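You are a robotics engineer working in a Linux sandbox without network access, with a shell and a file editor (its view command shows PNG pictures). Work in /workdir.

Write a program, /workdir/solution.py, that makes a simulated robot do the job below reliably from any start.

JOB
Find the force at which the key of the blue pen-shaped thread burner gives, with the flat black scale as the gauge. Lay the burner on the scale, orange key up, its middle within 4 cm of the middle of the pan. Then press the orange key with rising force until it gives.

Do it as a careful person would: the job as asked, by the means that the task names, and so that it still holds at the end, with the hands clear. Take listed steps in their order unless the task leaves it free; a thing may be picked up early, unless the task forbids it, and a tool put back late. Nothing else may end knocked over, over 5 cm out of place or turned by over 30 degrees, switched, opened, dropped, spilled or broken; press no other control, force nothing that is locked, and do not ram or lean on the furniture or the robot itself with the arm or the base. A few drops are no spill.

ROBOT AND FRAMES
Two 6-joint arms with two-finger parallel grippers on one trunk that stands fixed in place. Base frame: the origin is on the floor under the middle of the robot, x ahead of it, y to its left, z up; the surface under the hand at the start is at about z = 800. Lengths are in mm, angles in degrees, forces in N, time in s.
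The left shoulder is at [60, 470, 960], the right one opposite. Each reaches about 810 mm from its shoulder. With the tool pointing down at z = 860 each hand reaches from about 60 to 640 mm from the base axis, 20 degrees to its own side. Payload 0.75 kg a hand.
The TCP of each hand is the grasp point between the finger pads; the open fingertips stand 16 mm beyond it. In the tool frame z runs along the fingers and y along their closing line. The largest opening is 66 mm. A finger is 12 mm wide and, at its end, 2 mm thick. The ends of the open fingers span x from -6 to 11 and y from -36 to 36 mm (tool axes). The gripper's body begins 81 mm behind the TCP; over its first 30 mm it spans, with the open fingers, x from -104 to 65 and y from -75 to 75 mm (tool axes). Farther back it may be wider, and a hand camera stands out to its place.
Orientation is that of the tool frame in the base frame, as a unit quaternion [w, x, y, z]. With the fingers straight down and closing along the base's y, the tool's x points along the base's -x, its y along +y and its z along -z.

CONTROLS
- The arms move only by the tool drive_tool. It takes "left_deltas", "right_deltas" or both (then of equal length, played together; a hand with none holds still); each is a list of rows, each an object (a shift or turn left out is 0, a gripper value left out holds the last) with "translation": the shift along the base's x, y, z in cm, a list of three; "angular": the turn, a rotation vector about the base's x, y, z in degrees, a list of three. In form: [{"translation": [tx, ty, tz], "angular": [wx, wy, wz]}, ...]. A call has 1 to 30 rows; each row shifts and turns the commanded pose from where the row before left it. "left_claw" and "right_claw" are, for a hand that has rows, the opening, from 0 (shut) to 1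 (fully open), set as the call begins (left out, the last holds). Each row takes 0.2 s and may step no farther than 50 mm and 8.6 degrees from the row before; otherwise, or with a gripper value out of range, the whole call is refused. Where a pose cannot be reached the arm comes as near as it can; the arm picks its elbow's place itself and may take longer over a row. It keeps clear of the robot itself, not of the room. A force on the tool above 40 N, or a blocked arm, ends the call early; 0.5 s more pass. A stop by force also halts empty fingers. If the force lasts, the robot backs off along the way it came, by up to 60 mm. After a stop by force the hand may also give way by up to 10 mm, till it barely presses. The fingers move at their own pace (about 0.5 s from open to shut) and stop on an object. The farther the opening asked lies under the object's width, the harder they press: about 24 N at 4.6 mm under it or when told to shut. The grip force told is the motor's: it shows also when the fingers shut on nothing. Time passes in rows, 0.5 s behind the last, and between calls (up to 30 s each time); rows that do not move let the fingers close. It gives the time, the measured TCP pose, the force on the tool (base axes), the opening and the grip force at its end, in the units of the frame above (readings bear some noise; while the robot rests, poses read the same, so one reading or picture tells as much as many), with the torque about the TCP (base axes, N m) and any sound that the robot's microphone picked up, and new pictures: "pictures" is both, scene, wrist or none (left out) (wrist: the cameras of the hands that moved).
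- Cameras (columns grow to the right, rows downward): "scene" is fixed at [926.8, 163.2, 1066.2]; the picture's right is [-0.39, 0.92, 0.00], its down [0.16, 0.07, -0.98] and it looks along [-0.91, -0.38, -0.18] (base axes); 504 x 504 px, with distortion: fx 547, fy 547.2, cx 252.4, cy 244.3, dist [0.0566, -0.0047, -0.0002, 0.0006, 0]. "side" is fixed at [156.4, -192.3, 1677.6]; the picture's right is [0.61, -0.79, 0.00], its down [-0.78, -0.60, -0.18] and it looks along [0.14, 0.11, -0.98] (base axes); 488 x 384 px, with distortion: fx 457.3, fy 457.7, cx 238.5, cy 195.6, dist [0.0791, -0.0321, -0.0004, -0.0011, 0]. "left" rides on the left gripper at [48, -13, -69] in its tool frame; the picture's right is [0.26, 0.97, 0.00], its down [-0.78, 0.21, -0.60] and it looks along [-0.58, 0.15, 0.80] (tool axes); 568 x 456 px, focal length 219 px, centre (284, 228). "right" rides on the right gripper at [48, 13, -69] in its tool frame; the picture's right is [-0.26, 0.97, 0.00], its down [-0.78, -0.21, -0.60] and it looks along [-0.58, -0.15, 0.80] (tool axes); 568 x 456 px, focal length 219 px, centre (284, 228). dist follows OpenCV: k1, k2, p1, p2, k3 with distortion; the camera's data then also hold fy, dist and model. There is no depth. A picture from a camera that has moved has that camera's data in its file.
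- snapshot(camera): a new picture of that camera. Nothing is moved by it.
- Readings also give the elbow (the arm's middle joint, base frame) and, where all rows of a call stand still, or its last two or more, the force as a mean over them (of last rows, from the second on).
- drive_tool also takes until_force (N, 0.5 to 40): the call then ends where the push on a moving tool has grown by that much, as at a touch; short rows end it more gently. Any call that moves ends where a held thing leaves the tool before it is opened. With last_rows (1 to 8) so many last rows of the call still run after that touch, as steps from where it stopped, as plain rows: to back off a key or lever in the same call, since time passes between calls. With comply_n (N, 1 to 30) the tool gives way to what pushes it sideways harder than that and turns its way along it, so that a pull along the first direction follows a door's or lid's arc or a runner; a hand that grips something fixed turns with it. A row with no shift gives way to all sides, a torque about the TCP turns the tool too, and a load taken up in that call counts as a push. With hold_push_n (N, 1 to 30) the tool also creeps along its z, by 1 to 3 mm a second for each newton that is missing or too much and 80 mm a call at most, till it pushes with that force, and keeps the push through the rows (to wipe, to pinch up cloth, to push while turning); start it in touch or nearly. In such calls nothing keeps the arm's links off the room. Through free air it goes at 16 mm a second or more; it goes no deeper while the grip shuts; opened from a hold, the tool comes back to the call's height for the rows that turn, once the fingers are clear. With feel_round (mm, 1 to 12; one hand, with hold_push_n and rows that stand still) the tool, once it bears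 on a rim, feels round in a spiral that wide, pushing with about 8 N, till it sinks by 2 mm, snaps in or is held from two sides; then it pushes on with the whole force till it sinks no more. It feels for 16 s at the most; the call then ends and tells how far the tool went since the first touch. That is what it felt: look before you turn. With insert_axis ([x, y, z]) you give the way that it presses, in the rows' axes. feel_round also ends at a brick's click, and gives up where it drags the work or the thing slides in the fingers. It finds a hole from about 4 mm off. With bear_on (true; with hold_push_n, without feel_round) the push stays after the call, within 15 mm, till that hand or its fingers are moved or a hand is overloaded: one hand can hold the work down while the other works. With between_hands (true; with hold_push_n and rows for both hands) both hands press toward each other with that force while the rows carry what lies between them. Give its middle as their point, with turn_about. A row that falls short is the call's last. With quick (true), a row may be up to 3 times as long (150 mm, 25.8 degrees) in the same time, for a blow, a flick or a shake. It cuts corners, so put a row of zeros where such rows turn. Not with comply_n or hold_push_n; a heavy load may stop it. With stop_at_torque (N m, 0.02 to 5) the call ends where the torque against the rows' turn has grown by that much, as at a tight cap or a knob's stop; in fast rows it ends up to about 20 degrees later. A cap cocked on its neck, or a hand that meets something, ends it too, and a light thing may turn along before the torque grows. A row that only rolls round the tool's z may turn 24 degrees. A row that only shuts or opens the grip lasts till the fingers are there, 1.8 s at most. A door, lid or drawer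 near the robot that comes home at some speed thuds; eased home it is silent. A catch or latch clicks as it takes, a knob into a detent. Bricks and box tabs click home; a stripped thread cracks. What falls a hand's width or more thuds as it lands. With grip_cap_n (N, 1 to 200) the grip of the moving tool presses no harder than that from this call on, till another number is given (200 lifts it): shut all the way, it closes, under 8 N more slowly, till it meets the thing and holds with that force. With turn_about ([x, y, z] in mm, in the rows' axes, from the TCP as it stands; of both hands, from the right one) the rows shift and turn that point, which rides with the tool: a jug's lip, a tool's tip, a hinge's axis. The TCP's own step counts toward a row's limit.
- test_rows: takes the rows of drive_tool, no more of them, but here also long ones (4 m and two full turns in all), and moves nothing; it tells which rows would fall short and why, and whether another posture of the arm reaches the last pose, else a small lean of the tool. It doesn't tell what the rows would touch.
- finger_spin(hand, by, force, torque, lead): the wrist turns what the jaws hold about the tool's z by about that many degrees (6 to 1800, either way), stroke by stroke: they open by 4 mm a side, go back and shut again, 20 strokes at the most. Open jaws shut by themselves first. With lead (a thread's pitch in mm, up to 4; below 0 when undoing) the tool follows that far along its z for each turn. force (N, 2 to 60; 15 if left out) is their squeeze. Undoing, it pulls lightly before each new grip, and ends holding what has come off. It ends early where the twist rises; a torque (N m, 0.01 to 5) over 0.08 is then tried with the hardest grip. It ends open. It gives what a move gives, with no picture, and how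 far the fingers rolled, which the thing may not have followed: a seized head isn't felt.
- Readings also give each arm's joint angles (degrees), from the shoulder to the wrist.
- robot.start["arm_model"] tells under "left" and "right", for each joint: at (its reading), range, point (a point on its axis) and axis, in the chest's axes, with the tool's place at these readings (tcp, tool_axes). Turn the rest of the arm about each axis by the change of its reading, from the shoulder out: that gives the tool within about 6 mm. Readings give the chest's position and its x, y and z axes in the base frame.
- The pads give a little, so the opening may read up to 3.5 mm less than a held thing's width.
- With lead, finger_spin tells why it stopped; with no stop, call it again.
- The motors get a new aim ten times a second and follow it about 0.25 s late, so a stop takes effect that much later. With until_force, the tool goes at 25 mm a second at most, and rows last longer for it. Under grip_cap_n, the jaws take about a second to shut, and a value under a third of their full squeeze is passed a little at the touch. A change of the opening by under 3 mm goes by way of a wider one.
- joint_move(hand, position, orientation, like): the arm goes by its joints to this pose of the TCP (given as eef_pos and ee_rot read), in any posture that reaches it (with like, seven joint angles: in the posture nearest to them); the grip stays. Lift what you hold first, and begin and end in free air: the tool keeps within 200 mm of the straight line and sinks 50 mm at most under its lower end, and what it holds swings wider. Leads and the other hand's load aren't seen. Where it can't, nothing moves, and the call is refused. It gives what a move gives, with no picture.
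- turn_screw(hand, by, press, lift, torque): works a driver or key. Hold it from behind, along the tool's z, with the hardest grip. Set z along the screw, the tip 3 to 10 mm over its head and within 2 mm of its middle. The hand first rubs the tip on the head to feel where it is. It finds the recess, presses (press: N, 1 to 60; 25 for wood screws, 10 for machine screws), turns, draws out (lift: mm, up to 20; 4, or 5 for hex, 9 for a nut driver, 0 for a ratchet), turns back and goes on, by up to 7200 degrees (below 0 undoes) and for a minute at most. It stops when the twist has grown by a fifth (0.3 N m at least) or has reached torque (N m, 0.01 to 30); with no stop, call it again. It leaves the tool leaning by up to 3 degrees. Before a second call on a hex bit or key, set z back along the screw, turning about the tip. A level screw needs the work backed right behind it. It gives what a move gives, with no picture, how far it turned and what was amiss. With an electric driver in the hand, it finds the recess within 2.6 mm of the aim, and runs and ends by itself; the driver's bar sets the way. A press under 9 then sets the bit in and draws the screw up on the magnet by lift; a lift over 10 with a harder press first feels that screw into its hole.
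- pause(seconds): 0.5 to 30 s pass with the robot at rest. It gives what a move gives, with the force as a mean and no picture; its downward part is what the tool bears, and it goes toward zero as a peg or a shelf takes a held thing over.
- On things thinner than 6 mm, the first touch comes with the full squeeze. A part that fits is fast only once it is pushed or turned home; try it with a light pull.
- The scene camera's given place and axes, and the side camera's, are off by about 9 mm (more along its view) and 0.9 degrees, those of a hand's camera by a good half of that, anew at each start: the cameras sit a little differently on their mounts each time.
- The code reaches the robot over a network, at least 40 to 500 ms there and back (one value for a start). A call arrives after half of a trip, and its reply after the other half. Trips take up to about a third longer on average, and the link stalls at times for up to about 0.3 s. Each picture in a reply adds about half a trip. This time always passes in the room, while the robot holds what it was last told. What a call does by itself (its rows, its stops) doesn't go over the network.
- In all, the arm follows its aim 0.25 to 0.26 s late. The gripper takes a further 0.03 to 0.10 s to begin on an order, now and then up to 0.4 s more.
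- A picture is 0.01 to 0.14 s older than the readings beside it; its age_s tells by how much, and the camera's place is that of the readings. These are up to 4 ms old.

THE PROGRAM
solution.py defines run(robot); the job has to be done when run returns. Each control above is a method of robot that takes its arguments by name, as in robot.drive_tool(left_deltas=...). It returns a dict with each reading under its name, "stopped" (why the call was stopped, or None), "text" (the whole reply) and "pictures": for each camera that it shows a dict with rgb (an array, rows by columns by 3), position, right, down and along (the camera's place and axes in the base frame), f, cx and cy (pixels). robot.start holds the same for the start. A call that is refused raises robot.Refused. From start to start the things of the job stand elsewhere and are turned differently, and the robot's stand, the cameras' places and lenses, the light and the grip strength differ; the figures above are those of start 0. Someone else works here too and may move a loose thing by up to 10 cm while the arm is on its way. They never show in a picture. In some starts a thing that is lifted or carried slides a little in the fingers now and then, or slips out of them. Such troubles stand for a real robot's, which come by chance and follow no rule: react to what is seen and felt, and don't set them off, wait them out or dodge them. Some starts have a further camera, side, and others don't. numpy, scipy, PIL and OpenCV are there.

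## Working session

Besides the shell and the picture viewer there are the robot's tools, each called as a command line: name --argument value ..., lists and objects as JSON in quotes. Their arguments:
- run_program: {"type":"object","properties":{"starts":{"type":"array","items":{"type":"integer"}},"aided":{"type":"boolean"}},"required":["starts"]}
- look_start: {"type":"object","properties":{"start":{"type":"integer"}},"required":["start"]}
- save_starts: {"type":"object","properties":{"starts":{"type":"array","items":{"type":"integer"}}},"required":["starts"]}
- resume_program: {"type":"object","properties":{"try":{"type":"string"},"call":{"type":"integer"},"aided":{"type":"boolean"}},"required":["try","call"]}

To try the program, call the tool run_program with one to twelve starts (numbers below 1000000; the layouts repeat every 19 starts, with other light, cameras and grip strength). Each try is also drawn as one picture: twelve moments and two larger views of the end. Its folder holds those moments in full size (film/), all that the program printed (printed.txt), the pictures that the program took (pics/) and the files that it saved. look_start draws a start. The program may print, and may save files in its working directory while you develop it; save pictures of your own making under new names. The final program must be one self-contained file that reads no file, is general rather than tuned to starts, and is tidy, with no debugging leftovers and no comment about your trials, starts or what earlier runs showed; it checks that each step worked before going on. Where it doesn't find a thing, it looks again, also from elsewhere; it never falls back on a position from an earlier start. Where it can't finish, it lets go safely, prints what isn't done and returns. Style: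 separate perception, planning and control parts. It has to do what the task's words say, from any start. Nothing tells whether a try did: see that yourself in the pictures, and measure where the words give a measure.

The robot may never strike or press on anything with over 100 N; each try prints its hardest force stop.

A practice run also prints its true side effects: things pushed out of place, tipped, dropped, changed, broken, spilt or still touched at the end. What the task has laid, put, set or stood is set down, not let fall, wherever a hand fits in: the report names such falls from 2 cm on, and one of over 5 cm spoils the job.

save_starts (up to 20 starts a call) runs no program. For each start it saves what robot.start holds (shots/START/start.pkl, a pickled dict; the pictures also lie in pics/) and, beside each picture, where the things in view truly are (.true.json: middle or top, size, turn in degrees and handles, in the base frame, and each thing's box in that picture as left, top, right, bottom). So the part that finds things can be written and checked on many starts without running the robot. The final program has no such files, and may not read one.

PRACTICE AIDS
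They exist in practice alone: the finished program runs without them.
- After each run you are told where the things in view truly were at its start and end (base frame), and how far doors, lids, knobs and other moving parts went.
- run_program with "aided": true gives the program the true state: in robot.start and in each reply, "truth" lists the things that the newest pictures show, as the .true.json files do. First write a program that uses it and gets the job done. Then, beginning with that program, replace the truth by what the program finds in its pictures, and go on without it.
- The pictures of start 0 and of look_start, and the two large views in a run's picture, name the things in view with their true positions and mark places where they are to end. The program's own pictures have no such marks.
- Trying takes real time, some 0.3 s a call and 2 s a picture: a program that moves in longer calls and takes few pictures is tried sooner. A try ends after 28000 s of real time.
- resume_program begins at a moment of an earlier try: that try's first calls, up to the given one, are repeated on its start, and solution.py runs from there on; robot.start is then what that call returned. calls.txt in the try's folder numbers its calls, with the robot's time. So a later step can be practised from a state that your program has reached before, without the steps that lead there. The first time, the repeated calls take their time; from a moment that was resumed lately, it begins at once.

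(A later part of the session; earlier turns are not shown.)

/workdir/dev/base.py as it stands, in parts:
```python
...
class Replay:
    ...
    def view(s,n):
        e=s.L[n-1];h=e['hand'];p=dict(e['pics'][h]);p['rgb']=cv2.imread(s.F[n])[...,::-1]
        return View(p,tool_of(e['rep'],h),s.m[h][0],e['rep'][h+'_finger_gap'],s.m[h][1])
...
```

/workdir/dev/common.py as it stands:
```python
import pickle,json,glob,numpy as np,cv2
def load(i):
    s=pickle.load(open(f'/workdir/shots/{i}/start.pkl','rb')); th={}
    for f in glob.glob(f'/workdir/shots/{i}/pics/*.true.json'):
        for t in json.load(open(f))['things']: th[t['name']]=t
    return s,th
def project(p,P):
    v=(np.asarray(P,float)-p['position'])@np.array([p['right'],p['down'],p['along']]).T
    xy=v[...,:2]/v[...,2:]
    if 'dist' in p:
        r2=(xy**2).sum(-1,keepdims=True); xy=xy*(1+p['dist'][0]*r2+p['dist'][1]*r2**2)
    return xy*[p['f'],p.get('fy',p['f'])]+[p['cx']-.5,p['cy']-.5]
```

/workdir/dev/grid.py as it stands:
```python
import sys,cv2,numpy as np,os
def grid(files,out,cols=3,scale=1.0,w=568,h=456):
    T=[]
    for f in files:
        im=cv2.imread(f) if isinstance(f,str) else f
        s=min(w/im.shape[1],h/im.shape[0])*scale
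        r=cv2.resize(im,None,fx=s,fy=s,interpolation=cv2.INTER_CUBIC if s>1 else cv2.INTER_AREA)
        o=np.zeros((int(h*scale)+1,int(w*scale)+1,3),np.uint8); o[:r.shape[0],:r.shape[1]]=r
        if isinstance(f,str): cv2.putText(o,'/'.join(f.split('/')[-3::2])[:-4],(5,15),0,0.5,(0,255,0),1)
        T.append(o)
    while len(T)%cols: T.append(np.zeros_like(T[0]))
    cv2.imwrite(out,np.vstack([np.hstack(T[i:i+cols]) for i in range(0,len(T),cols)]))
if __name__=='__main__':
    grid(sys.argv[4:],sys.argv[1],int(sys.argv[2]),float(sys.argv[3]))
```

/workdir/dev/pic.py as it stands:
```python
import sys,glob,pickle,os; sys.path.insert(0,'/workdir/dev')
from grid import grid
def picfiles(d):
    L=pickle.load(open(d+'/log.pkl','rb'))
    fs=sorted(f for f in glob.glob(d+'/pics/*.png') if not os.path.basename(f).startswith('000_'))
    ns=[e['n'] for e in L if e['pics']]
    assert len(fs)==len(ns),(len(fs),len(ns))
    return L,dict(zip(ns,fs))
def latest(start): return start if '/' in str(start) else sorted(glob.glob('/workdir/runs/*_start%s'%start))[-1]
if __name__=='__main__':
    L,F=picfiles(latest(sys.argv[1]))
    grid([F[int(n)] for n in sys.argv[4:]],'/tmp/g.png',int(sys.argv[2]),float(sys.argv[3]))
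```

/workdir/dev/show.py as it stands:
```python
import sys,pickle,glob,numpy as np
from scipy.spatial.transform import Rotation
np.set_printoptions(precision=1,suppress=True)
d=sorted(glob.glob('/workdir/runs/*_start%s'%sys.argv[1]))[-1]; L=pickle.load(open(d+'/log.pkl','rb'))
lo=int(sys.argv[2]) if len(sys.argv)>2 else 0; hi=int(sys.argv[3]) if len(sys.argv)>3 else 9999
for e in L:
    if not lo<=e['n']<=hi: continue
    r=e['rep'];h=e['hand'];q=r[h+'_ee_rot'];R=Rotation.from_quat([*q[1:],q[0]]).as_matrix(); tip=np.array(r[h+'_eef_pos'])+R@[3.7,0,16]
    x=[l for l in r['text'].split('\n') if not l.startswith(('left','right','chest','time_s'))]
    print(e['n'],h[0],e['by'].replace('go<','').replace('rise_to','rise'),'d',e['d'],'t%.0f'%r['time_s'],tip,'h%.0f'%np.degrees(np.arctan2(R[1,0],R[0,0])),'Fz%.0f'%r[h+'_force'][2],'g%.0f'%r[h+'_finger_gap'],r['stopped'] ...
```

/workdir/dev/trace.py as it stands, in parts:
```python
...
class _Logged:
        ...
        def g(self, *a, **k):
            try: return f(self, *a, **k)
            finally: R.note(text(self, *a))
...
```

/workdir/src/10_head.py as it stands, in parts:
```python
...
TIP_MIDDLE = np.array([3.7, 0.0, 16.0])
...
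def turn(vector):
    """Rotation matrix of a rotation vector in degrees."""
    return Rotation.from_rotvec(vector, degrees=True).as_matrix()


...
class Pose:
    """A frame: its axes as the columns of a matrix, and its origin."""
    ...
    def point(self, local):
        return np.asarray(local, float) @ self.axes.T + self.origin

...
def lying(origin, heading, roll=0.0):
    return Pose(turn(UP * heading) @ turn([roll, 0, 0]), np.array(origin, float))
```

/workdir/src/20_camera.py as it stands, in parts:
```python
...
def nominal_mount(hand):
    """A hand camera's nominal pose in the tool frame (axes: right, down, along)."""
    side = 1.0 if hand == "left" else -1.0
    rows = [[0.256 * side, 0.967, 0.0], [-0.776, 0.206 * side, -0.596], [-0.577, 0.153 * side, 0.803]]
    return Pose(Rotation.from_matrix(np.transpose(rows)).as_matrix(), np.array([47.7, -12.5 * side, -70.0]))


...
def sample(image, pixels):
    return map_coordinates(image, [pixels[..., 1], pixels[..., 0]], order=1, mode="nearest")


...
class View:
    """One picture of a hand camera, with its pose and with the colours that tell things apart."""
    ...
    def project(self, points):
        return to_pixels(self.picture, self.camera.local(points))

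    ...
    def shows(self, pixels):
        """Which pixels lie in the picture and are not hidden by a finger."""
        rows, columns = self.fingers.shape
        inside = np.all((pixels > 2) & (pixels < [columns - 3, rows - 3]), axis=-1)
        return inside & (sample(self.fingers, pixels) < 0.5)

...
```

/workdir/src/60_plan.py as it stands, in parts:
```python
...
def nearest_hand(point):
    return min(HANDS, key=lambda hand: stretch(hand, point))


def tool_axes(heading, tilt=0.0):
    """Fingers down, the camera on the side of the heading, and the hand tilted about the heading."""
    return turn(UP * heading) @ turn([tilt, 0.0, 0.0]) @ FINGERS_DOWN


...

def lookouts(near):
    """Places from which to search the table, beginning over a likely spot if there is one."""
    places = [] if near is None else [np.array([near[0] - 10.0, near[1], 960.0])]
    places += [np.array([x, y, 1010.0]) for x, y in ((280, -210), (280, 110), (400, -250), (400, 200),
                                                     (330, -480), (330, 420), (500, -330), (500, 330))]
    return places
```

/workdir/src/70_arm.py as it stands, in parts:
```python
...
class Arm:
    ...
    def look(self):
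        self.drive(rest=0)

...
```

```bash
cd /workdir; python dev/show.py 81 | cut -c1-200; cat > dev/r4.py <<'E'
from base import *
from grid import grid
R=Replay(81); fs=[R.d+'/pics/000_left.png',R.d+'/pics/000_right.png']+[R.F[n] for n in sorted(R.F)]
grid(fs[:6],'/tmp/g.png',3,0.9)
for h in R.m: print(h,R.m[h][1])
for n in sorted(R.F):
    v=R.view(n); sc=lying([221,50,818],0); px=v.project(sc.point([[9,25,0],[-9,25,0],[9,-25,0],[-9,-25,0],[0,0,0]]))
    print(n,v.shows(px),px[-1],sample(v.green,px).round(3)*100,sample(v.light,px))
E
python dev/r4.py
```

```text
1 l travel<park d [-43.6 281.3 -40.9] t3 [289.  389.6 994.6] h-180 Fz5 g66 
2 r travel<search d [-80.   -4.5  13.4] t5 [ 282.2 -209.4 1006.9] h180 Fz5 g66 
3 r travel<park d [   7.8 -180.6  -16.9] t7 [ 289.  -388.7  995.7] h-180 Fz6 g66 
4 l travel<search d [  -9.  -279.6   15.4] t10 [ 279.3  111.8 1008.6] h-180 Fz-7 g66 
5 l travel<park d [ 10.7 278.2 -18.6] t13 [291.5 386.5 989.9] h180 Fz6 g66 
6 r travel<search d [111.  138.7  14.3] t15 [ 398.3 -253.9 1008.6] h-180 Fz-8 g66 
7 r travel<park d [-108.3 -136.1  -18.6] t18 [ 292.1 -386.4  992.1] h-180 Fz5 g66 
8 l travel<search d [ 108.5 -186.5   20.1] t20 [ 398.9  203.1 1008.8] h180 Fz-8 g66 
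9 l travel<park d [-108.9  186.9  -18.8] t23 [292.8 387.5 990.5] h-180 Fz4 g66 
10 r travel<search d [ 37.9 -93.6  17.9] t24 [ 326.5 -480.9 1008.8] h-180 Fz-8 g66 
11 r travel<park d [-36.5  90.9 -18.8] t26 [ 293.3 -391.7  991.5] h-180 Fz6 g66 
12 l travel<search d [37.2 32.5 19.5] t28 [ 326.1  422.6 1011.4] h-180 Fz-8 g66 
13 l travel<park d [-36.1 -32.6 -21.4] t29 [293.4 390.  989.5] h-180 Fz4 g66 
14 r travel<search d [206.7  61.7  18.5] t32 [ 496.6 -328.6 1006.8] h-180 Fz-9 g66 
15 r travel<park d [-206.6  -61.4  -16.8] t34 [ 294.4 -390.3  993.5] h-180 Fz6 g66 
16 l travel<search d [206.6 -60.   20.5] t37 [ 496.3  329.  1009.1] h-180 Fz-9 g66  found B [ 315.  -100.6  814.3] h-136 p-4 r-4 S None
17 l travel<park d [-206.3   61.   -19.1] t39 [295.4 390.4 991.2] h180 Fz4 g66 
left [1. 1. 1.]
right [1. 1. 1.]
2 [False False False False False] [572.7 -56.3] [ 0.8  0.8 -0.2 -0.3  0.8] [64.  64.  67.9 78.3 64. ]
4 [ True  True  True False  True] [234.   21.8] [4.  8.2 9.1 9.6 7.5] [101.2 171.4 193.5 186.6 169.3]
6 [False False False False False] [ 774.7 -448.1] [1.4 1.4 1.4 1.4 1.4] [166.8 166.8 166.8 166.8 166.8]
8 [False False False False False] [  92.5 -330.6] [-0.5 -0.1 -0.2 -0.2 -0.2] [59.2 57.1 52.8 58.3 51.9]
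10 [False False False False False] [1199.  -391.9] [0.6 0.6 0.6 0.6 0.6] [123.5 123.5 123.5 123.5 123.5]
12 [False False False False False] [-279.3 -267.2] [-0. -0. -0. -0. -0.] [120.9 120.9 120.9 120.9 120.9]
14 [False False False False False] [ 1913.9 -2166.9] [-1.5 -1.5 -1.5 -1.5 -1.5] [136.1 136.1 136.1 136.1 136.1]
16 [False False False False False] [ -724.1 -1818.5] [-0.7 -0.7 -0.7 -0.7 -0.7] [134.7 134.7 134.7 134.7 134.7]
```

View /tmp/g.png

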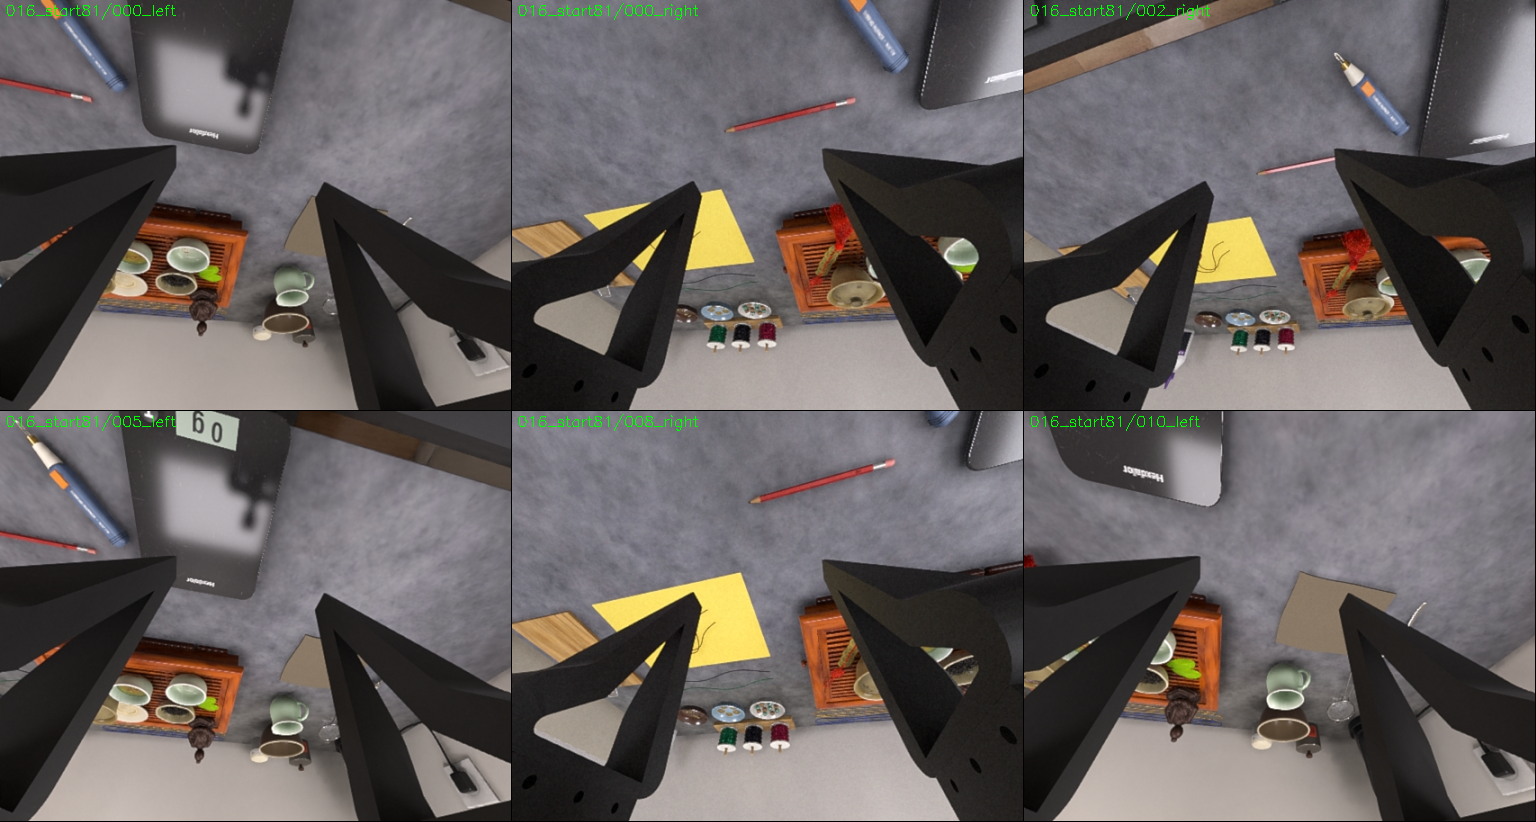

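```bash
cd /workdir; cat > dev/cover.py <<'E'
from base import *
pic=dict(rgb=np.zeros((456,568,3),np.uint8),f=219.4,cx=284,cy=228)
xs=np.arange(160,561,20); ys=np.arange(560,-561,-20)
def cover(look,half,z):
    x,y,zz=look[:3]; hd=look[3] if len(look)>3 else 180.; h=nearest_hand([x,y])
    ok=np.ones((len(xs),len(ys)),bool)
    for err in ([0,0,0],[4,0,0],[-4,0,0],[0,4,0],[0,-4,0]):
        ax=turn(err)@tool_axes(hd); tool=Pose(ax,np.array([x,y,zz])-ax@TIP_MIDDLE)
        v=View(pic,tool,nominal_mount(h),66.,np.ones(3))
        P=np.stack([*np.meshgrid(xs,ys,indexing='ij'),np.full((len(xs),len(ys)),z)],-1).astype(float)
        for dx in (-half[0],0,half[0]):
            for dy in (-half[1],0,half[1]):
                ok&=v.shows(v.project(P+[dx,dy,0]))
        ok&=np.linalg.norm(P-v.camera.origin,axis=-1)<half[2]
    return ok
def table(looks,half,z):
    c=sum(cover(l,half,z).astype(int) for l in looks)
    for i in range(len(xs))[::-1]: print('%4d '%xs[i]+''.join(str(v) if v else '.' for v in c[i]))
    print('     '+''.join('|' if y%200==0 else ' ' for y in ys))
if __name__=='__main__':
  for looks in eval(sys.argv[1]):
    print(looks); print('display'); table(looks,(14,32,330),818); print('burner'); table(looks,(35,35,400),809)
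E
python dev/cover.py "[[(x,y,1010) for x,y in ((280, -210), (280, 110), (400, -250), (400, 200),(330, -480), (330, 420), (500, -330), (500, 330))]]"
python - <<'E'
import sys; sys.path.insert(0,'/workdir/dev')
from base import *
for i in range(19):
    s,th=load(i); print(i,np.round(th['thread burner']['centre'][:2]),np.array(th['tea scale pan']['top'][:2])-[104,0],end=' | ')
E
```

```text
[(280, -210, 1010), (280, 110, 1010), (400, -250, 1010), (400, 200, 1010), (330, -480, 1010), (330, 420, 1010), (500, -330, 1010), (500, 330, 1010)]
display
 560 ........111111.............................111111........
 540 .....111111111111111.................111111111111111.....
 520 .....1111111111122221...............1111222211111111.....
 500 ....11111111111222221...............11112222211111111....
 480 ....1111111111122221..................112222211111111....
 460 ....1122211111111111...................111222111111221...
 440 ....22222111111111111111111......11111111111112211122111.
 420 ....22221..1111111111111111.....1111111111111111.1122111.
 400 ....11111..1111111112222111.....11111122221111111..11111.
 380 .1.11111111122211112222211........11112222211222111111111
 360 111111111122222211122211..............2222212222211111111
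 340 111111111112222211.111111............11111212222211111111
 320 111111111112221111111111111111111111111111112322211111111
 300 1111111111111...111111111111112211111111111111.1111111111
 280 111111111......11111111111111122111111111111111....111111
 260 11111..........111111111111111..111111111111111........11
 240 1..............11111111111..........11111111111..........
 220 ...............1111111..................1111111..........
 200 ...............1111........................1111..........
 180 .........................................................
 160 .........................................................
             |         |         |         |         |        
burner
 560 ......1122111.111111..11.........11.....111121111.1111...
 540 1..11112221111.11112111...........1111..11122111111111112
 520 11222222211111122222111...........11111122222111111222222
 500 1112222221111112222111111............12233222111111222222
 480 1112222221111111122211111............11122333111111222222
 460 11112222211....1112211111...121......11122221.11111222221
 440 111122311.....1111121111..11111111....12222111....1232221
 420 ..111122211111111112222211111.11111111222221111111122321.
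 400 ....112221111111111222221.........1111222221111111122211.
 380 ....12222111111122222211..............222332111111122211.
 360 .1.111222122222222.11111..............1111322222221222111
 340 1111111222222211...11111...11....11...11111.1122222221111
 320 111111112212......1111111...112211...1111111....123111111
 300 111111111.11111111111111111122222211111111111111111211111
 280 11111.....11111111111111111111..11111111111111111111...11
 260 1.........1111111111111111..........1111111111111111.....
 240 ..........111111111111..................111111111111.....
 220 ...........1111111..........................1111111......
 200 .............11................................11........
 180 .........................................................
 160 .........................................................
             |         |         |         |         |        
0 [ 331. -183.] [264.  52.] | 1 [396. -77.] [311. 100.] | 2 [ 259. -354.] [264. -37.] | 3 [ 259. -347.] [264. -40.] | 4 [265. -62.] [264. 141.] | 5 [ 310. -100.] [221.  50.] | 6 [ 279. -251.] [264. -11.] | 7 [376. -50.] [314. 186.] | 8 [ 366. -125.] [264.  41.] | 9 [ 318. -291.] [ 314. -126.] | 10 [ 266. -263.] [264.  -5.] | 11 [ 326. -191.] [314.  23.] | 12 [ 270. -187.] [304. 100.] | 13 [ 311. -127.] [264. 169.] | 14 [ 255. -118.] [264.  88.] | 15 [314. -88.] [264. 220.] | 16 [ 345. -133.] [262.  50.] | 17 [303. -91.] [264. 163.] | 18 [ 269. -214.] [264. -20.] | 
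```

```bash
cd /workdir; python dev/cover.py "[[(x,y,1020,180) for x in (200,260,320,380,440,500) for y in (-120,120,-400,400)],[(x,y,1020,180+15*np.sign(y)) for x in (210,290,370,450) for y in (-120,120,-400,400)],[(x,y,1020,180-15*np.sign(y)) for x in (210,290,370,450) for y in (-120,120,-400,400)]]" | grep -v "^\[" | cut -c1-70 > /tmp/c.txt; n=$(($(wc -l < /tmp/c.txt)/3)); split -l $n -d /tmp/c.txt /tmp/c_; paste /tmp/c_00 /tmp/c_01 /tmp/c_02
```

```text
display	display	display
 560 ....1111111.......1111111.......1111111.......1111111....	 560 .......1.............1.............1.............1.......	 560 .......111...........111.........111...........111.......
 540 ..11112222111111111122221112221112222111111111122221111..	 540 .....1111..........1111...........1111..........1111.....	 540 .....111111........111111.......111111........111111.....
 520 ..11222222111111112222221112221112222221111111122222211..	 520 ....11111.11111...11111.111121111.11111...11111.11111....	 520 ...11111111......11111111.......11111111......11111111...
 500 ..11222222211111212222222122222122222221211111222222211..	 500 ....111111111111..111111111222111111111..111111111111....	 500 ..111111111.....111111111.......111111111.....111111111..
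 480 .1222233332222232222333322244422233332222322222333322221.	 480 ....111211111111..111211111222111112111..111111112111....	 480 ..11111222111.1.11111222111.2.11122211111.1.11122211111..
 460 .1223333332211122233333322122212233333322211122333333221.	 460 ..1112222111111.1112222111112111112222111.1111112222111..	 460 .1111222222111121112222221122211222222111211112222221111.
 440 .1223333222111123233332221222221222333323211112223333221.	 440 ..1122222122211.1122222122212122212222211.1122212222211..	 440 .1122222222111121222222221122211222222221211112222222211.
 420 .1332233332222233322333322244422233332233322222333322331.	 420 ..11222222211111112222222112221122222221111111222222211..	 420 .1222222222111122222222221122211222222222211112222222221.
 400 .1223333332211122233333322122212233333322211122333333221.	 400 ..11222321111111112223211112221111232221111111112322211..	 400 .1222223332221222222233322224222233322222221222333222221.
 380 .1223333222111123233332221222221222333323211112223333221.	 380 ..2223332111111.2223332111112111112333222.1111112333222..	 380 .1111222222111121112222221122211222222111211112222221111.
 360 .1332233332222233322333322244422233332233322222333322331.	 360 ..2233222122211.2233222122212122212223322.1122212223322..	 360 .1122222222111121222222221122211222222221211112222222211.
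 340 .1223333332211122233333322122212233333322211122333333221.	 340 ..12222222211111122222222112221122222222111111222222221..	 340 .1222222222111122222222221122211222222222211112222222221.
 320 .1223333222111123233332221222221222333323211112223333221.	 320 ..11222321111111112223211112221111232221111111112322211..	 320 .1222223332221222222233322224222233322222221222333222221.
 300 .1332233332222233322333322244422233332233322222333322331.	 300 ..2223332111111.2223332111112111112333222.1111112333222..	 300 .1111222222111121112222221122211222222111211112222221111.
 280 .1223333332211122233333322122212233333322211122333333221.	 280 ..2233222122211.2233222122212122212223322.1122212223322..	 280 .1122222222111121222222221122211222222221211112222222211.
 260 .1223333222111123233332221222221222333323211112223333221.	 260 ..12222222211111122222222112221122222222111111222222221..	 260 .1222222222111122222222221122211222222222211112222222221.
 240 .1332222222222233322222222244422222222233322222222222331.	 240 ..11222221111111112222211112221111222221111111112222211..	 240 .1222222222221222222222222224222222222222221222222222221.
 220 .1222222222211122222222222122212222222222211122222222221.	 220 ..2222221111111.2222221111112111111222222.1111111222222..	 220 .1111111111111121111111111122211111111111211111111111111.
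 200 .1222222111111123222221111222221111222223211111112222221.	 200 ..22221111111...22221111111...11111112222...11111112222..	 200 .1111111111111121111111111122211111111111211111111111111.
 180 .1221111111111122211111111122211111111122211111111111221.	 180 ..121111111.....121111111.......111111121.....111111121..	 180 .1111111111111121111111111122211111111111211111111111111.
 160 .11111111111...11111111111.....11111111111...11111111111.	 160 ..1111111.......1111111...........1111111.......1111111..	 160 .1111111111111121111111111122211111111111211111111111111.
             |         |         |         |         |        	             |         |         |         |         |        	             |         |         |         |         |        
burner	burner	burner
 560 ....333333........4433341.......1433344........333333....	 560 ...22222.........33222..11.....11..22233.........22222...	 560 ......2222211.......2222211...1122222.......1122222......
 540 ....33334421...1114433453111.1113543344111...12443333....	 540 .1122222.......1233222..111...111..2223321.......2222211.	 540 ......2222221.......222221.....122222.......1222222......
 520 111144444432222222544444322222223444445222222234444441111	 520 .11222221.....122322221..1112111..122223221.....12222211.	 520 .1.1.122222211.1.1.1222221.....1222221.1.1.112222221.1.1.
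 500 111144444422222211554445211222112544455112222224444441111	 500 ..12233311111111122433121112221112133422111111111333221..	 500 11111133334211111111333331.....13333311111111243333111111
 480 1111444455431112225544564211.1124654455222111345544441111	 480 ...33333111111...44333112211.11221133344...11111133333...	 480 111111333342211111113333311...113333311111112243333111111
 460 222255554443333333655544322222223445556333333344455552222	 460 .112333311111..123433311222...222113334321..111113333211.	 460 111111333344322222224344432222234443422222223443333111111
 440 222244444433333322554445211222112544455223333334444442222	 440 122333332111112334333321111121111123333433211111233333221	 440 121212333334332323233334432222234433332323233433333212121
 420 1111444455432212225544564211.1124654455222122345544441111	 420 112334442122222223354422111222111224453322222221244433211	 420 222222444454333333334445532222235544433333333454444222222
 400 222255554443333333655544322222223445556333333344455552222	 400 1114444311222211155443112211.1122113445511122221134444111	 400 111111333342211111113333311...113333311111112243333111111
 380 222244444433333322554445211222112544455223333334444442222	 380 122344331112211234543311222...222113345432112211133443221	 380 111111333344322222224344432222234443422222223443333111111
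 360 1111444444332212225544453211.1123544455222122334444441111	 360 233433332112223445333321111121111123333544322211233334332	 360 121212333334332323233334432222234433332323233433333212121
 340 222244443333333333544433222222222334445333333333344442222	 340 222333332123333323343322111222111223343323333321233333222	 340 222222333343333333333334422222224433333333333343333222222
 320 222233333333333322443334211222112433344223333333333332222	 320 1113333211223311144332112211.1122112334411133221123333111	 320 1111112222311111111122222.......2222211111111132222111111
 300 1111333333332212224433343211.1123433344222122333333331111	 300 111233221112211123432211222...222112234321112211122332111	 300 111111222233322222223233322222223332322222223332222111111
 280 222233332233333333433322222222222223334333333332233332222	 280 222322222112223334222221111121111122222433322211222223222	 280 121212222223332323232223322222223322232323233322222212121
 260 222222222233333322332223211222112322233223333332222222222	 260 221222222123333312222221111222111122222213333321222222122	 260 222222222233333333332223322222223322233333333332222222222
 240 1111222222332212223322233211.1123322233222122332222221111	 240 1112222111223311122221111111.1111111222211133221112222111	 240 1111111111211111111111111.......1111111111111121111111111
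 220 222222221133333333322211222222222112223333333331122222222	 220 111122111112211111221111111...111111122111112211111221111	 220 111111111122222222222122222222222221222222222221111111111
 200 222211111133333322111111111222111111111223333331111112222	 200 2222111111122222221111111.......1111111222222211111112222	 200 111111111112222222221112222222222211122222222211111111111
 180 11111111112222111111111111.....11111111111122221111111111	 180 221111111.1222221111111...........1111111222221.111111122	 180 111111111112222222221112222222222211122222222211111111111
 160 11111111..111111111111.............111111111111..11111111	 160 1111111...11221111111...............11111112211...1111111	 160 .........................................................
             |         |         |         |         |        	             |         |         |         |         |        	             |         |         |         |         |        
```

```bash
cd /workdir; python - <<'E'
p='src/60_plan.py'; s=open(p).read()
a=s.index('def lookouts')
s=s[:a]+'''def lookouts(near):
    """Places whose views cover the table twice over, the nearer part first; they begin over a likely spot, if any."""
    places = [] if near is None else [np.array([near[0] - 10.0, near[1], 960.0])]
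    for (ahead, z), rows in itertools.product(((0.0, 1020.0), (25.0, 980.0)), ((260, 200, 320), (380, 440, 500))):
        places += [np.array([x + ahead, y, z]) for y in (-120, 120, -400, 400) for x in rows]
    return places
'''
open(p,'w').write(s)
E
python dev/show.py 83 1 75 | cut -c1-215
```

```text
1 l travel<park d [-29.9 246.1  -2.9] t3 [290.9 386.6 990.6] h-180 Fz2 g66 
2 r travel<find_passing_place d [-43.2  53.2 -13.1] t5 [283.9 -72.6 992.5] h-180 Fz-6 g66  S [304.3 182.9 822.1] h-1 p0 r-2 0.00=0
3 r travel<pick_up d [  78.    -0.1 -107.5] t10 [365.  -69.9 885. ] h74 Fz-0 g44  B [373.7 -53.1 811.8] h73 p0 r2 S [304.3 182.9 822.1] h-1 p0 r-2 0.00=0
4 r approach<pick_up d [  4.7   3.3 -48.2] t12 [370.5 -63.6 841.5] h73 Fz6 g44  B [375.4 -53.6 811.6] h73 p-0 r2
5 r approach<pick_up d [  0.8  -3.5 -36.5] t13 [371.8 -66.4 806. ] h73 Fz5 g44  B [376.8 -53.7 811.3] h73 p-0 r2
6 r pick_up<move_burner<next_step d [0. 0. 0.] t16 [372.2 -67.8 803.2] h73 Fz4 g18  H [18.5 -0.2 -7.9] h-0 p1 r2 u-0.2
7 r carry<move_burner<next_step d [ 0.   0.  38.2] t18 [367.8 -74.8 817.3] h73 Fz-9 g18  H [18.4 -0.1 -7.7] h-0 p1 r1 u12.2
8 r carry<move_burner<next_step d [ 0.   0.  25.8] t20 [368.3 -75.5 844.2] h73 Fz-3 g0 stopped in row 3 (right hand): the held thing left the tool; the commanded pose is now the measured one stopped in row 3 (right 
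9 r rise<free_hand d [ 0.8  2.3 34.8] t21 [367.7 -75.9 862. ] h73 Fz-8 g0 
10 r rise<free_hand d [ 1.4  2.7 17. ] t22 [371.2 -71.5 880.7] h73 Fz-8 g0 
11 r let_free_hand d [0. 0. 0.] t24 [371.5 -70.7 881.2] h73 Fz2 g44 
12 r look<let_free_hand d [0. 0. 0.] t25 [371.5 -70.8 881.1] h73 Fz2 g44  found B [395.8 -71.4 811.3] h76 p1 r90 S [304.3 182.9 822.1] h-1 p0 r-2
13 r travel<look_over_scale d [-44.8  96.8  23.7] t27 [324.4  28.1 923.8] h97 Fz-6 g44  S [304.3 182.9 822.1] h-1 p0 r-2 0.00=0
14 r travel<find_passing_place d [-35.9 -94.2  66.2] t31 [286.1 -66.2 976.5] h180 Fz4 g66  S [304.3 182.9 822.1] h-1 p0 r-2 0.00=0
15 r travel<pick_up d [ 97.9 -24.9 -91.5] t36 [385.3 -91.6 898.5] h75 Fz-2 g43  B [395.5 -70.6 811.8] h76 p1 r92
16 r let_free_hand d [0. 0. 0.] t37 [385.6 -91.3 898.7] h75 Fz-1 g43 
17 r look<let_free_hand d [0. 0. 0.] t38 [385.7 -91.2 898.7] h75 Fz-1 g43  found B [395.3 -70.6 811.6] h76 p1 r89 S [304.3 182.9 822.1] h-1 p0 r-2
18 r travel<look_over_scale d [-58.6 118.3   6.3] t40 [331.3  28.2 903.3] h97 Fz-5 g43  S [304.3 182.9 822.1] h-1 p0 r-2 0.00=0
19 r travel<find_passing_place d [-42.9 -94.4  86.7] t44 [281.5 -67.5 978.6] h180 Fz2 g66  S [304.3 182.9 822.1] h-1 p0 r-2 0.00=0
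20 r travel<pick_up d [102.3 -23.4 -93.6] t49 [386.8 -92.6 899.8] h75 Fz-2 g44  B [395.6 -70.7 812. ] h76 p1 r90
21 r let_free_hand d [0. 0. 0.] t51 [387.3 -92.4 899.9] h75 Fz0 g44 
22 r look<let_free_hand d [0. 0. 0.] t51 [387.3 -92.3 899.9] h75 Fz-0 g44  found B [395.5 -70.7 811.5] h76 p1 r90 S [304.3 182.9 822.1] h-1 p0 r-2
23 r travel<look_over_scale d [-60.2 119.3   5.1] t54 [329.6  30.4 899.4] h97 Fz-5 g44  S [304.3 182.9 822.1] h-1 p0 r-2 0.00=0
24 r travel<find_passing_place d [-41.2 -96.6  90.6] t57 [284.6 -68.3 981. ] h180 Fz-0 g66  S [304.3 182.9 822.1] h-1 p0 r-2 0.00=0
25 r travel<pick_up d [ 99.7 -23.3 -96. ] t62 [387.2 -89.9 898.3] h76 Fz-2 g43  B [395.5 -70.8 811.5] h76 p1 r92
26 r let_free_hand d [0. 0. 0.] t64 [387.6 -89.8 898.2] h76 Fz-1 g43 
27 r look<let_free_hand d [0. 0. 0.] t65 [387.6 -89.8 898.2] h76 Fz-1 g43  found B [395.7 -70.5 811.5] h76 p1 r89 S [304.3 182.9 822.1] h-1 p0 r-2
28 r travel<look_over_scale d [-60.4 116.8   6.8] t67 [327.   22.9 904.6] h97 Fz-5 g43  S [304.3 182.9 822.1] h-1 p0 r-2 0.00=0
29 r travel<find_passing_place d [-38.6 -89.   85.4] t70 [284.7 -62.7 976.5] h180 Fz3 g66  S [304.3 182.9 822.1] h-1 p0 r-2 0.00=0
30 r travel<pick_up d [ 99.2 -28.9 -91.5] t76 [388.9 -91.4 901.8] h75 Fz2 g44  B [395.8 -70.6 811.7] h76 p0 r92
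31 r let_free_hand d [0. 0. 0.] t78 [389.3 -91.3 901.7] h75 Fz2 g44 
32 r look<let_free_hand d [0. 0. 0.] t79 [389.4 -91.3 901.6] h75 Fz2 g44  found B [395.5 -70.5 811.6] h76 p0 r90 S [304.3 182.9 822.1] h-1 p0 r-2
33 r travel<look_over_scale d [-62.2 118.3   3.4] t81 [327.3  23.5 901.3] h96 Fz-4 g44  S [304.3 182.9 822.1] h-1 p0 r-2 0.00=0
34 r travel<find_passing_place d [-38.8 -89.7  88.7] t84 [283.6 -64.5 979.2] h180 Fz2 g66  S [304.3 182.9 822.1] h-1 p0 r-2 0.00=0
35 r travel<pick_up d [100.9 -27.1 -94.2] t90 [387.1 -92.7 898.3] h76 Fz0 g43  B [395.4 -70.8 811.8] h76 p0 r91
36 r let_free_hand d [0. 0. 0.] t91 [387.4 -92.5 898.4] h76 Fz0 g43 
37 r look<let_free_hand d [0. 0. 0.] t92 [387.5 -92.4 898.4] h76 Fz0 g43  found B [395.7 -70.6 811.8] h76 p1 r92 S [304.3 182.9 822.1] h-1 p0 r-2
38 r travel<look_over_scale d [-60.4 119.4   6.6] t94 [328.2  27.6 903.1] h97 Fz-5 g43  S [304.3 182.9 822.1] h-1 p0 r-2 0.00=0
39 r travel<find_passing_place d [-39.9 -93.8  86.9] t98 [284.9 -64.4 978.4] h179 Fz3 g66  S [304.3 182.9 822.1] h-1 p0 r-2 0.00=0
40 r travel<pick_up d [102.2 -24.4 -93.4] t103 [387.3 -89.2 898.2] h76 Fz1 g43  B [395.  -70.9 811.4] h76 p1 r92 S [304.3 182.9 822.1] h-1 p0 r-2 0.00=0
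41 r approach<pick_up d [  4.3   4.7 -61.9] t105 [395.1 -83.5 840.6] h75 Fz5 g43  B [397.8 -71.3 811.7] h76 p1 r92
42 r approach<pick_up d [ -0.8  -1.3 -35.6] t107 [393.4 -85.  807.4] h75 Fz6 g43  B [399.  -71.2 811.8] h75 p0 r93
43 r approach<pick_up d [ 2.   0.3 -2.1] t108 [393.5 -85.8 802. ] h75 Fz6 g44  B [399.4 -70.9 811.6] h75 p0 r96
44 r pick_up<move_burner<next_step d [0. 0. 0.] t111 [393.8 -86.1 801.6] h75 Fz4 g18  H [20.  -0.1 -6.4] h-1 p-1 r96 u0.1
45 r carry<move_burner<next_step d [ 0.   0.  37.9] t112 [390.2 -91.2 814.7] h75 Fz-10 g18  H [19.9 -0.1 -6.4] h-1 p-1 r96 u11.6
46 r carry<move_burner<next_step d [ 0.   0.  26.4] t114 [390.4 -90.7 840.4] h75 Fz-9 g18  H [19.9 -0.1 -6.4] h-1 p-1 r96 u37.3
47 r carry<move_burner d [-32.2  26.4  -9.3] t116 [360.3 -63.3 845.2] h123 Fz-4 g18  H [19.9 -0.1 -6.3] h-1 p-1 r97 u43.7
48 r carry<move_burner d [-34.4  28.1  -5.7] t118 [326.2 -36.8 848. ] h170 Fz-1 g18  H [19.9 -0.2 -6.2] h-1 p-1 r97 u45.4
49 r carry<move_burner d [-37.7  28.8  -7.4] t120 [288.1 -11.1 840.3] h-141 Fz-0 g18  H [19.9 -0.1 -6.4] h-1 p-1 r96 u37.4
50 r carry<move_burner d [-15.9  13.3   0.6] t122 [273.    1.9 841.2] h-121 Fz-1 g18  H [19.9 -0.1 -6.2] h-0 p-2 r95 u39.4
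51 r set_down<move_burner<next_step d [ 0.  0. -7.] t123 [273.2   2.6 835.5] h-121 Fz2 g18  H [19.9 -0.1 -6.2] h-0 p-2 r95 u33.6
52 r set_down<move_burner<next_step d [ 0.  0. -7.] t124 [273.8   5.3 831.7] h-121 Fz6 g18  H [19.9 -0.1 -6.1] h-0 p-2 r95 u30.4
53 r set_down<move_burner<next_step d [ 0.  0. -7.] t125 [273.9   4.7 824.4] h-121 Fz5 g18  H [19.9 -0.1 -6.3] h-0 p-2 r95 u22.9
54 r set_down<move_burner<next_step d [ 0.  0. -7.] t126 [273.7   5.  818.4] h-121 Fz6 g18  H [19.9 -0.1 -6.3] h-0 p-1 r95 u16.6
55 r set_down<move_burner<next_step d [ 0.  0. -7.] t128 [273.2   3.5 810.3] h-121 Fz4 g18  H [19.8 -0.1 -6.3] h-0 p-1 r95 u8.2
56 r set_down<move_burner<next_step d [ 0.   0.  -3.2] t129 [273.3   3.8 806.6] h-121 Fz4 g18  H [19.8 -0.  -6.4] h-0 p-1 r95 u4.3
57 r set_down<move_burner<next_step d [ 0.  0. -2.] t130 [273.    3.5 803.9] h-121 Fz5 g18  H [19.8 -0.  -6.5] h-0 p-1 r96 u1.7
58 r set_down<move_burner<next_step d [ 0.  0. -2.] t131 [273.1   3.4 803. ] h-121 Fz7 g18  H [19.8 -0.  -6.5] h-0 p-1 r96 u0.8
59 r set_down<move_burner<next_step d [ 0.  0. -2.] t132 [273.    3.3 802.8] h-121 Fz5 g18  H [19.8  0.  -6.3] h-0 p-1 r95 u0.5
60 r set_down<move_burner<next_step d [ 0.  0. -2.] t133 [273.1   3.5 802.6] h-121 Fz9 g18  H [19.8  0.1 -6.2] h-0 p-1 r96 u0.2
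61 r set_down<move_burner<next_step d [ 0.  0. -2.] t134 [273.3   4.2 802.3] h-121 Fz11 g18  H [19.8  0.1 -6.1] h-0 p-0 r95 u-0.0
62 r let_move_burner<next_step d [0. 0. 0.] t137 [273.4   4.4 802.5] h-121 Fz-0 g44 
63 r rise<let_go d [ 0.   0.  76.5] t138 [271.5  -0.5 844.2] h-120 Fz-9 g44 
64 r rise<let_go d [ 1.9  4.9 34.8] t140 [274.3   6.1 881.3] h-120 Fz-8 g44 
65 r look<let_move_burner d [0. 0. 0.] t140 [274.6   6.2 882.8] h-120 Fz-9 g44  B [262.8 -10.4 812.9] h-120 p2 r91 S [304.3 182.9 822.1] h-1 p0 r-2 0.00=0 found B [262.8 -10.4 812.9] h-120 p2 r91 S [304.3 182.9 822.
66 r travel<park d [  17.8 -400.6  107.2] t144 [ 292.6 -382.1 1017.1] h180 Fz3 g44 
67 l travel<look_over_scale d [ 114.  -201.2  -85.6] t147 [405.5 186.4 902.6] h-98 Fz-2 g44  S [311.3 185.1 823.8] h0 p-3 r-2 0.93=0
68 l travel<pick_up d [-134.4 -185.1  -17.6] t150 [271.4   4.  884.9] h-120 Fz-2 g44  B [262.1  -1.6 812.7] h-119 p4 r89 S [309.7 182.1 820.2] h-0 p-4 r-2 0.85=0
69 l approach<pick_up d [ -2.5   6.6 -48.2] t152 [270.1   7.5 840.4] h-119 Fz6 g44  B [264.3  -0.3 811.4] h-119 p3 r87
70 l approach<pick_up d [  1.    4.5 -36.2] t154 [269.8   9.6 804. ] h-119 Fz6 g44  B [266.3   0.6 810.6] h-119 p2 r86
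71 l approach<pick_up d [ 3.2  3.2 -0.3] t155 [273.1  13.5 801.5] h-119 Fz4 g44  B [266.2   0.5 811. ] h-119 p2 r85
72 l pick_up<move_burner<next_step d [0. 0. 0.] t158 [273.5  13.6 800.5] h-119 Fz4 g18  H [18.6 -0.1 -5.8] h0 p2 r84 u-0.6
73 l carry<move_burner<next_step d [ 0.   0.  38.6] t160 [271.3  21.4 817.1] h-119 Fz-9 g18  H [18.5  0.  -5.2] h-0 p2 r85 u18.0
74 l carry<move_burner<next_step d [ 0.  0. 20.] t162 [271.7  20.3 840.3] h-118 Fz1 g0 stopped in row 3 (left hand): the held thing left the tool; the commanded pose is now the measured one stopped in row 3 (left ha
75 l rise<free_hand d [ 0.5 -1.9 38.7] t163 [271.4  21.5 862.6] h-119 Fz-8 g0 
```

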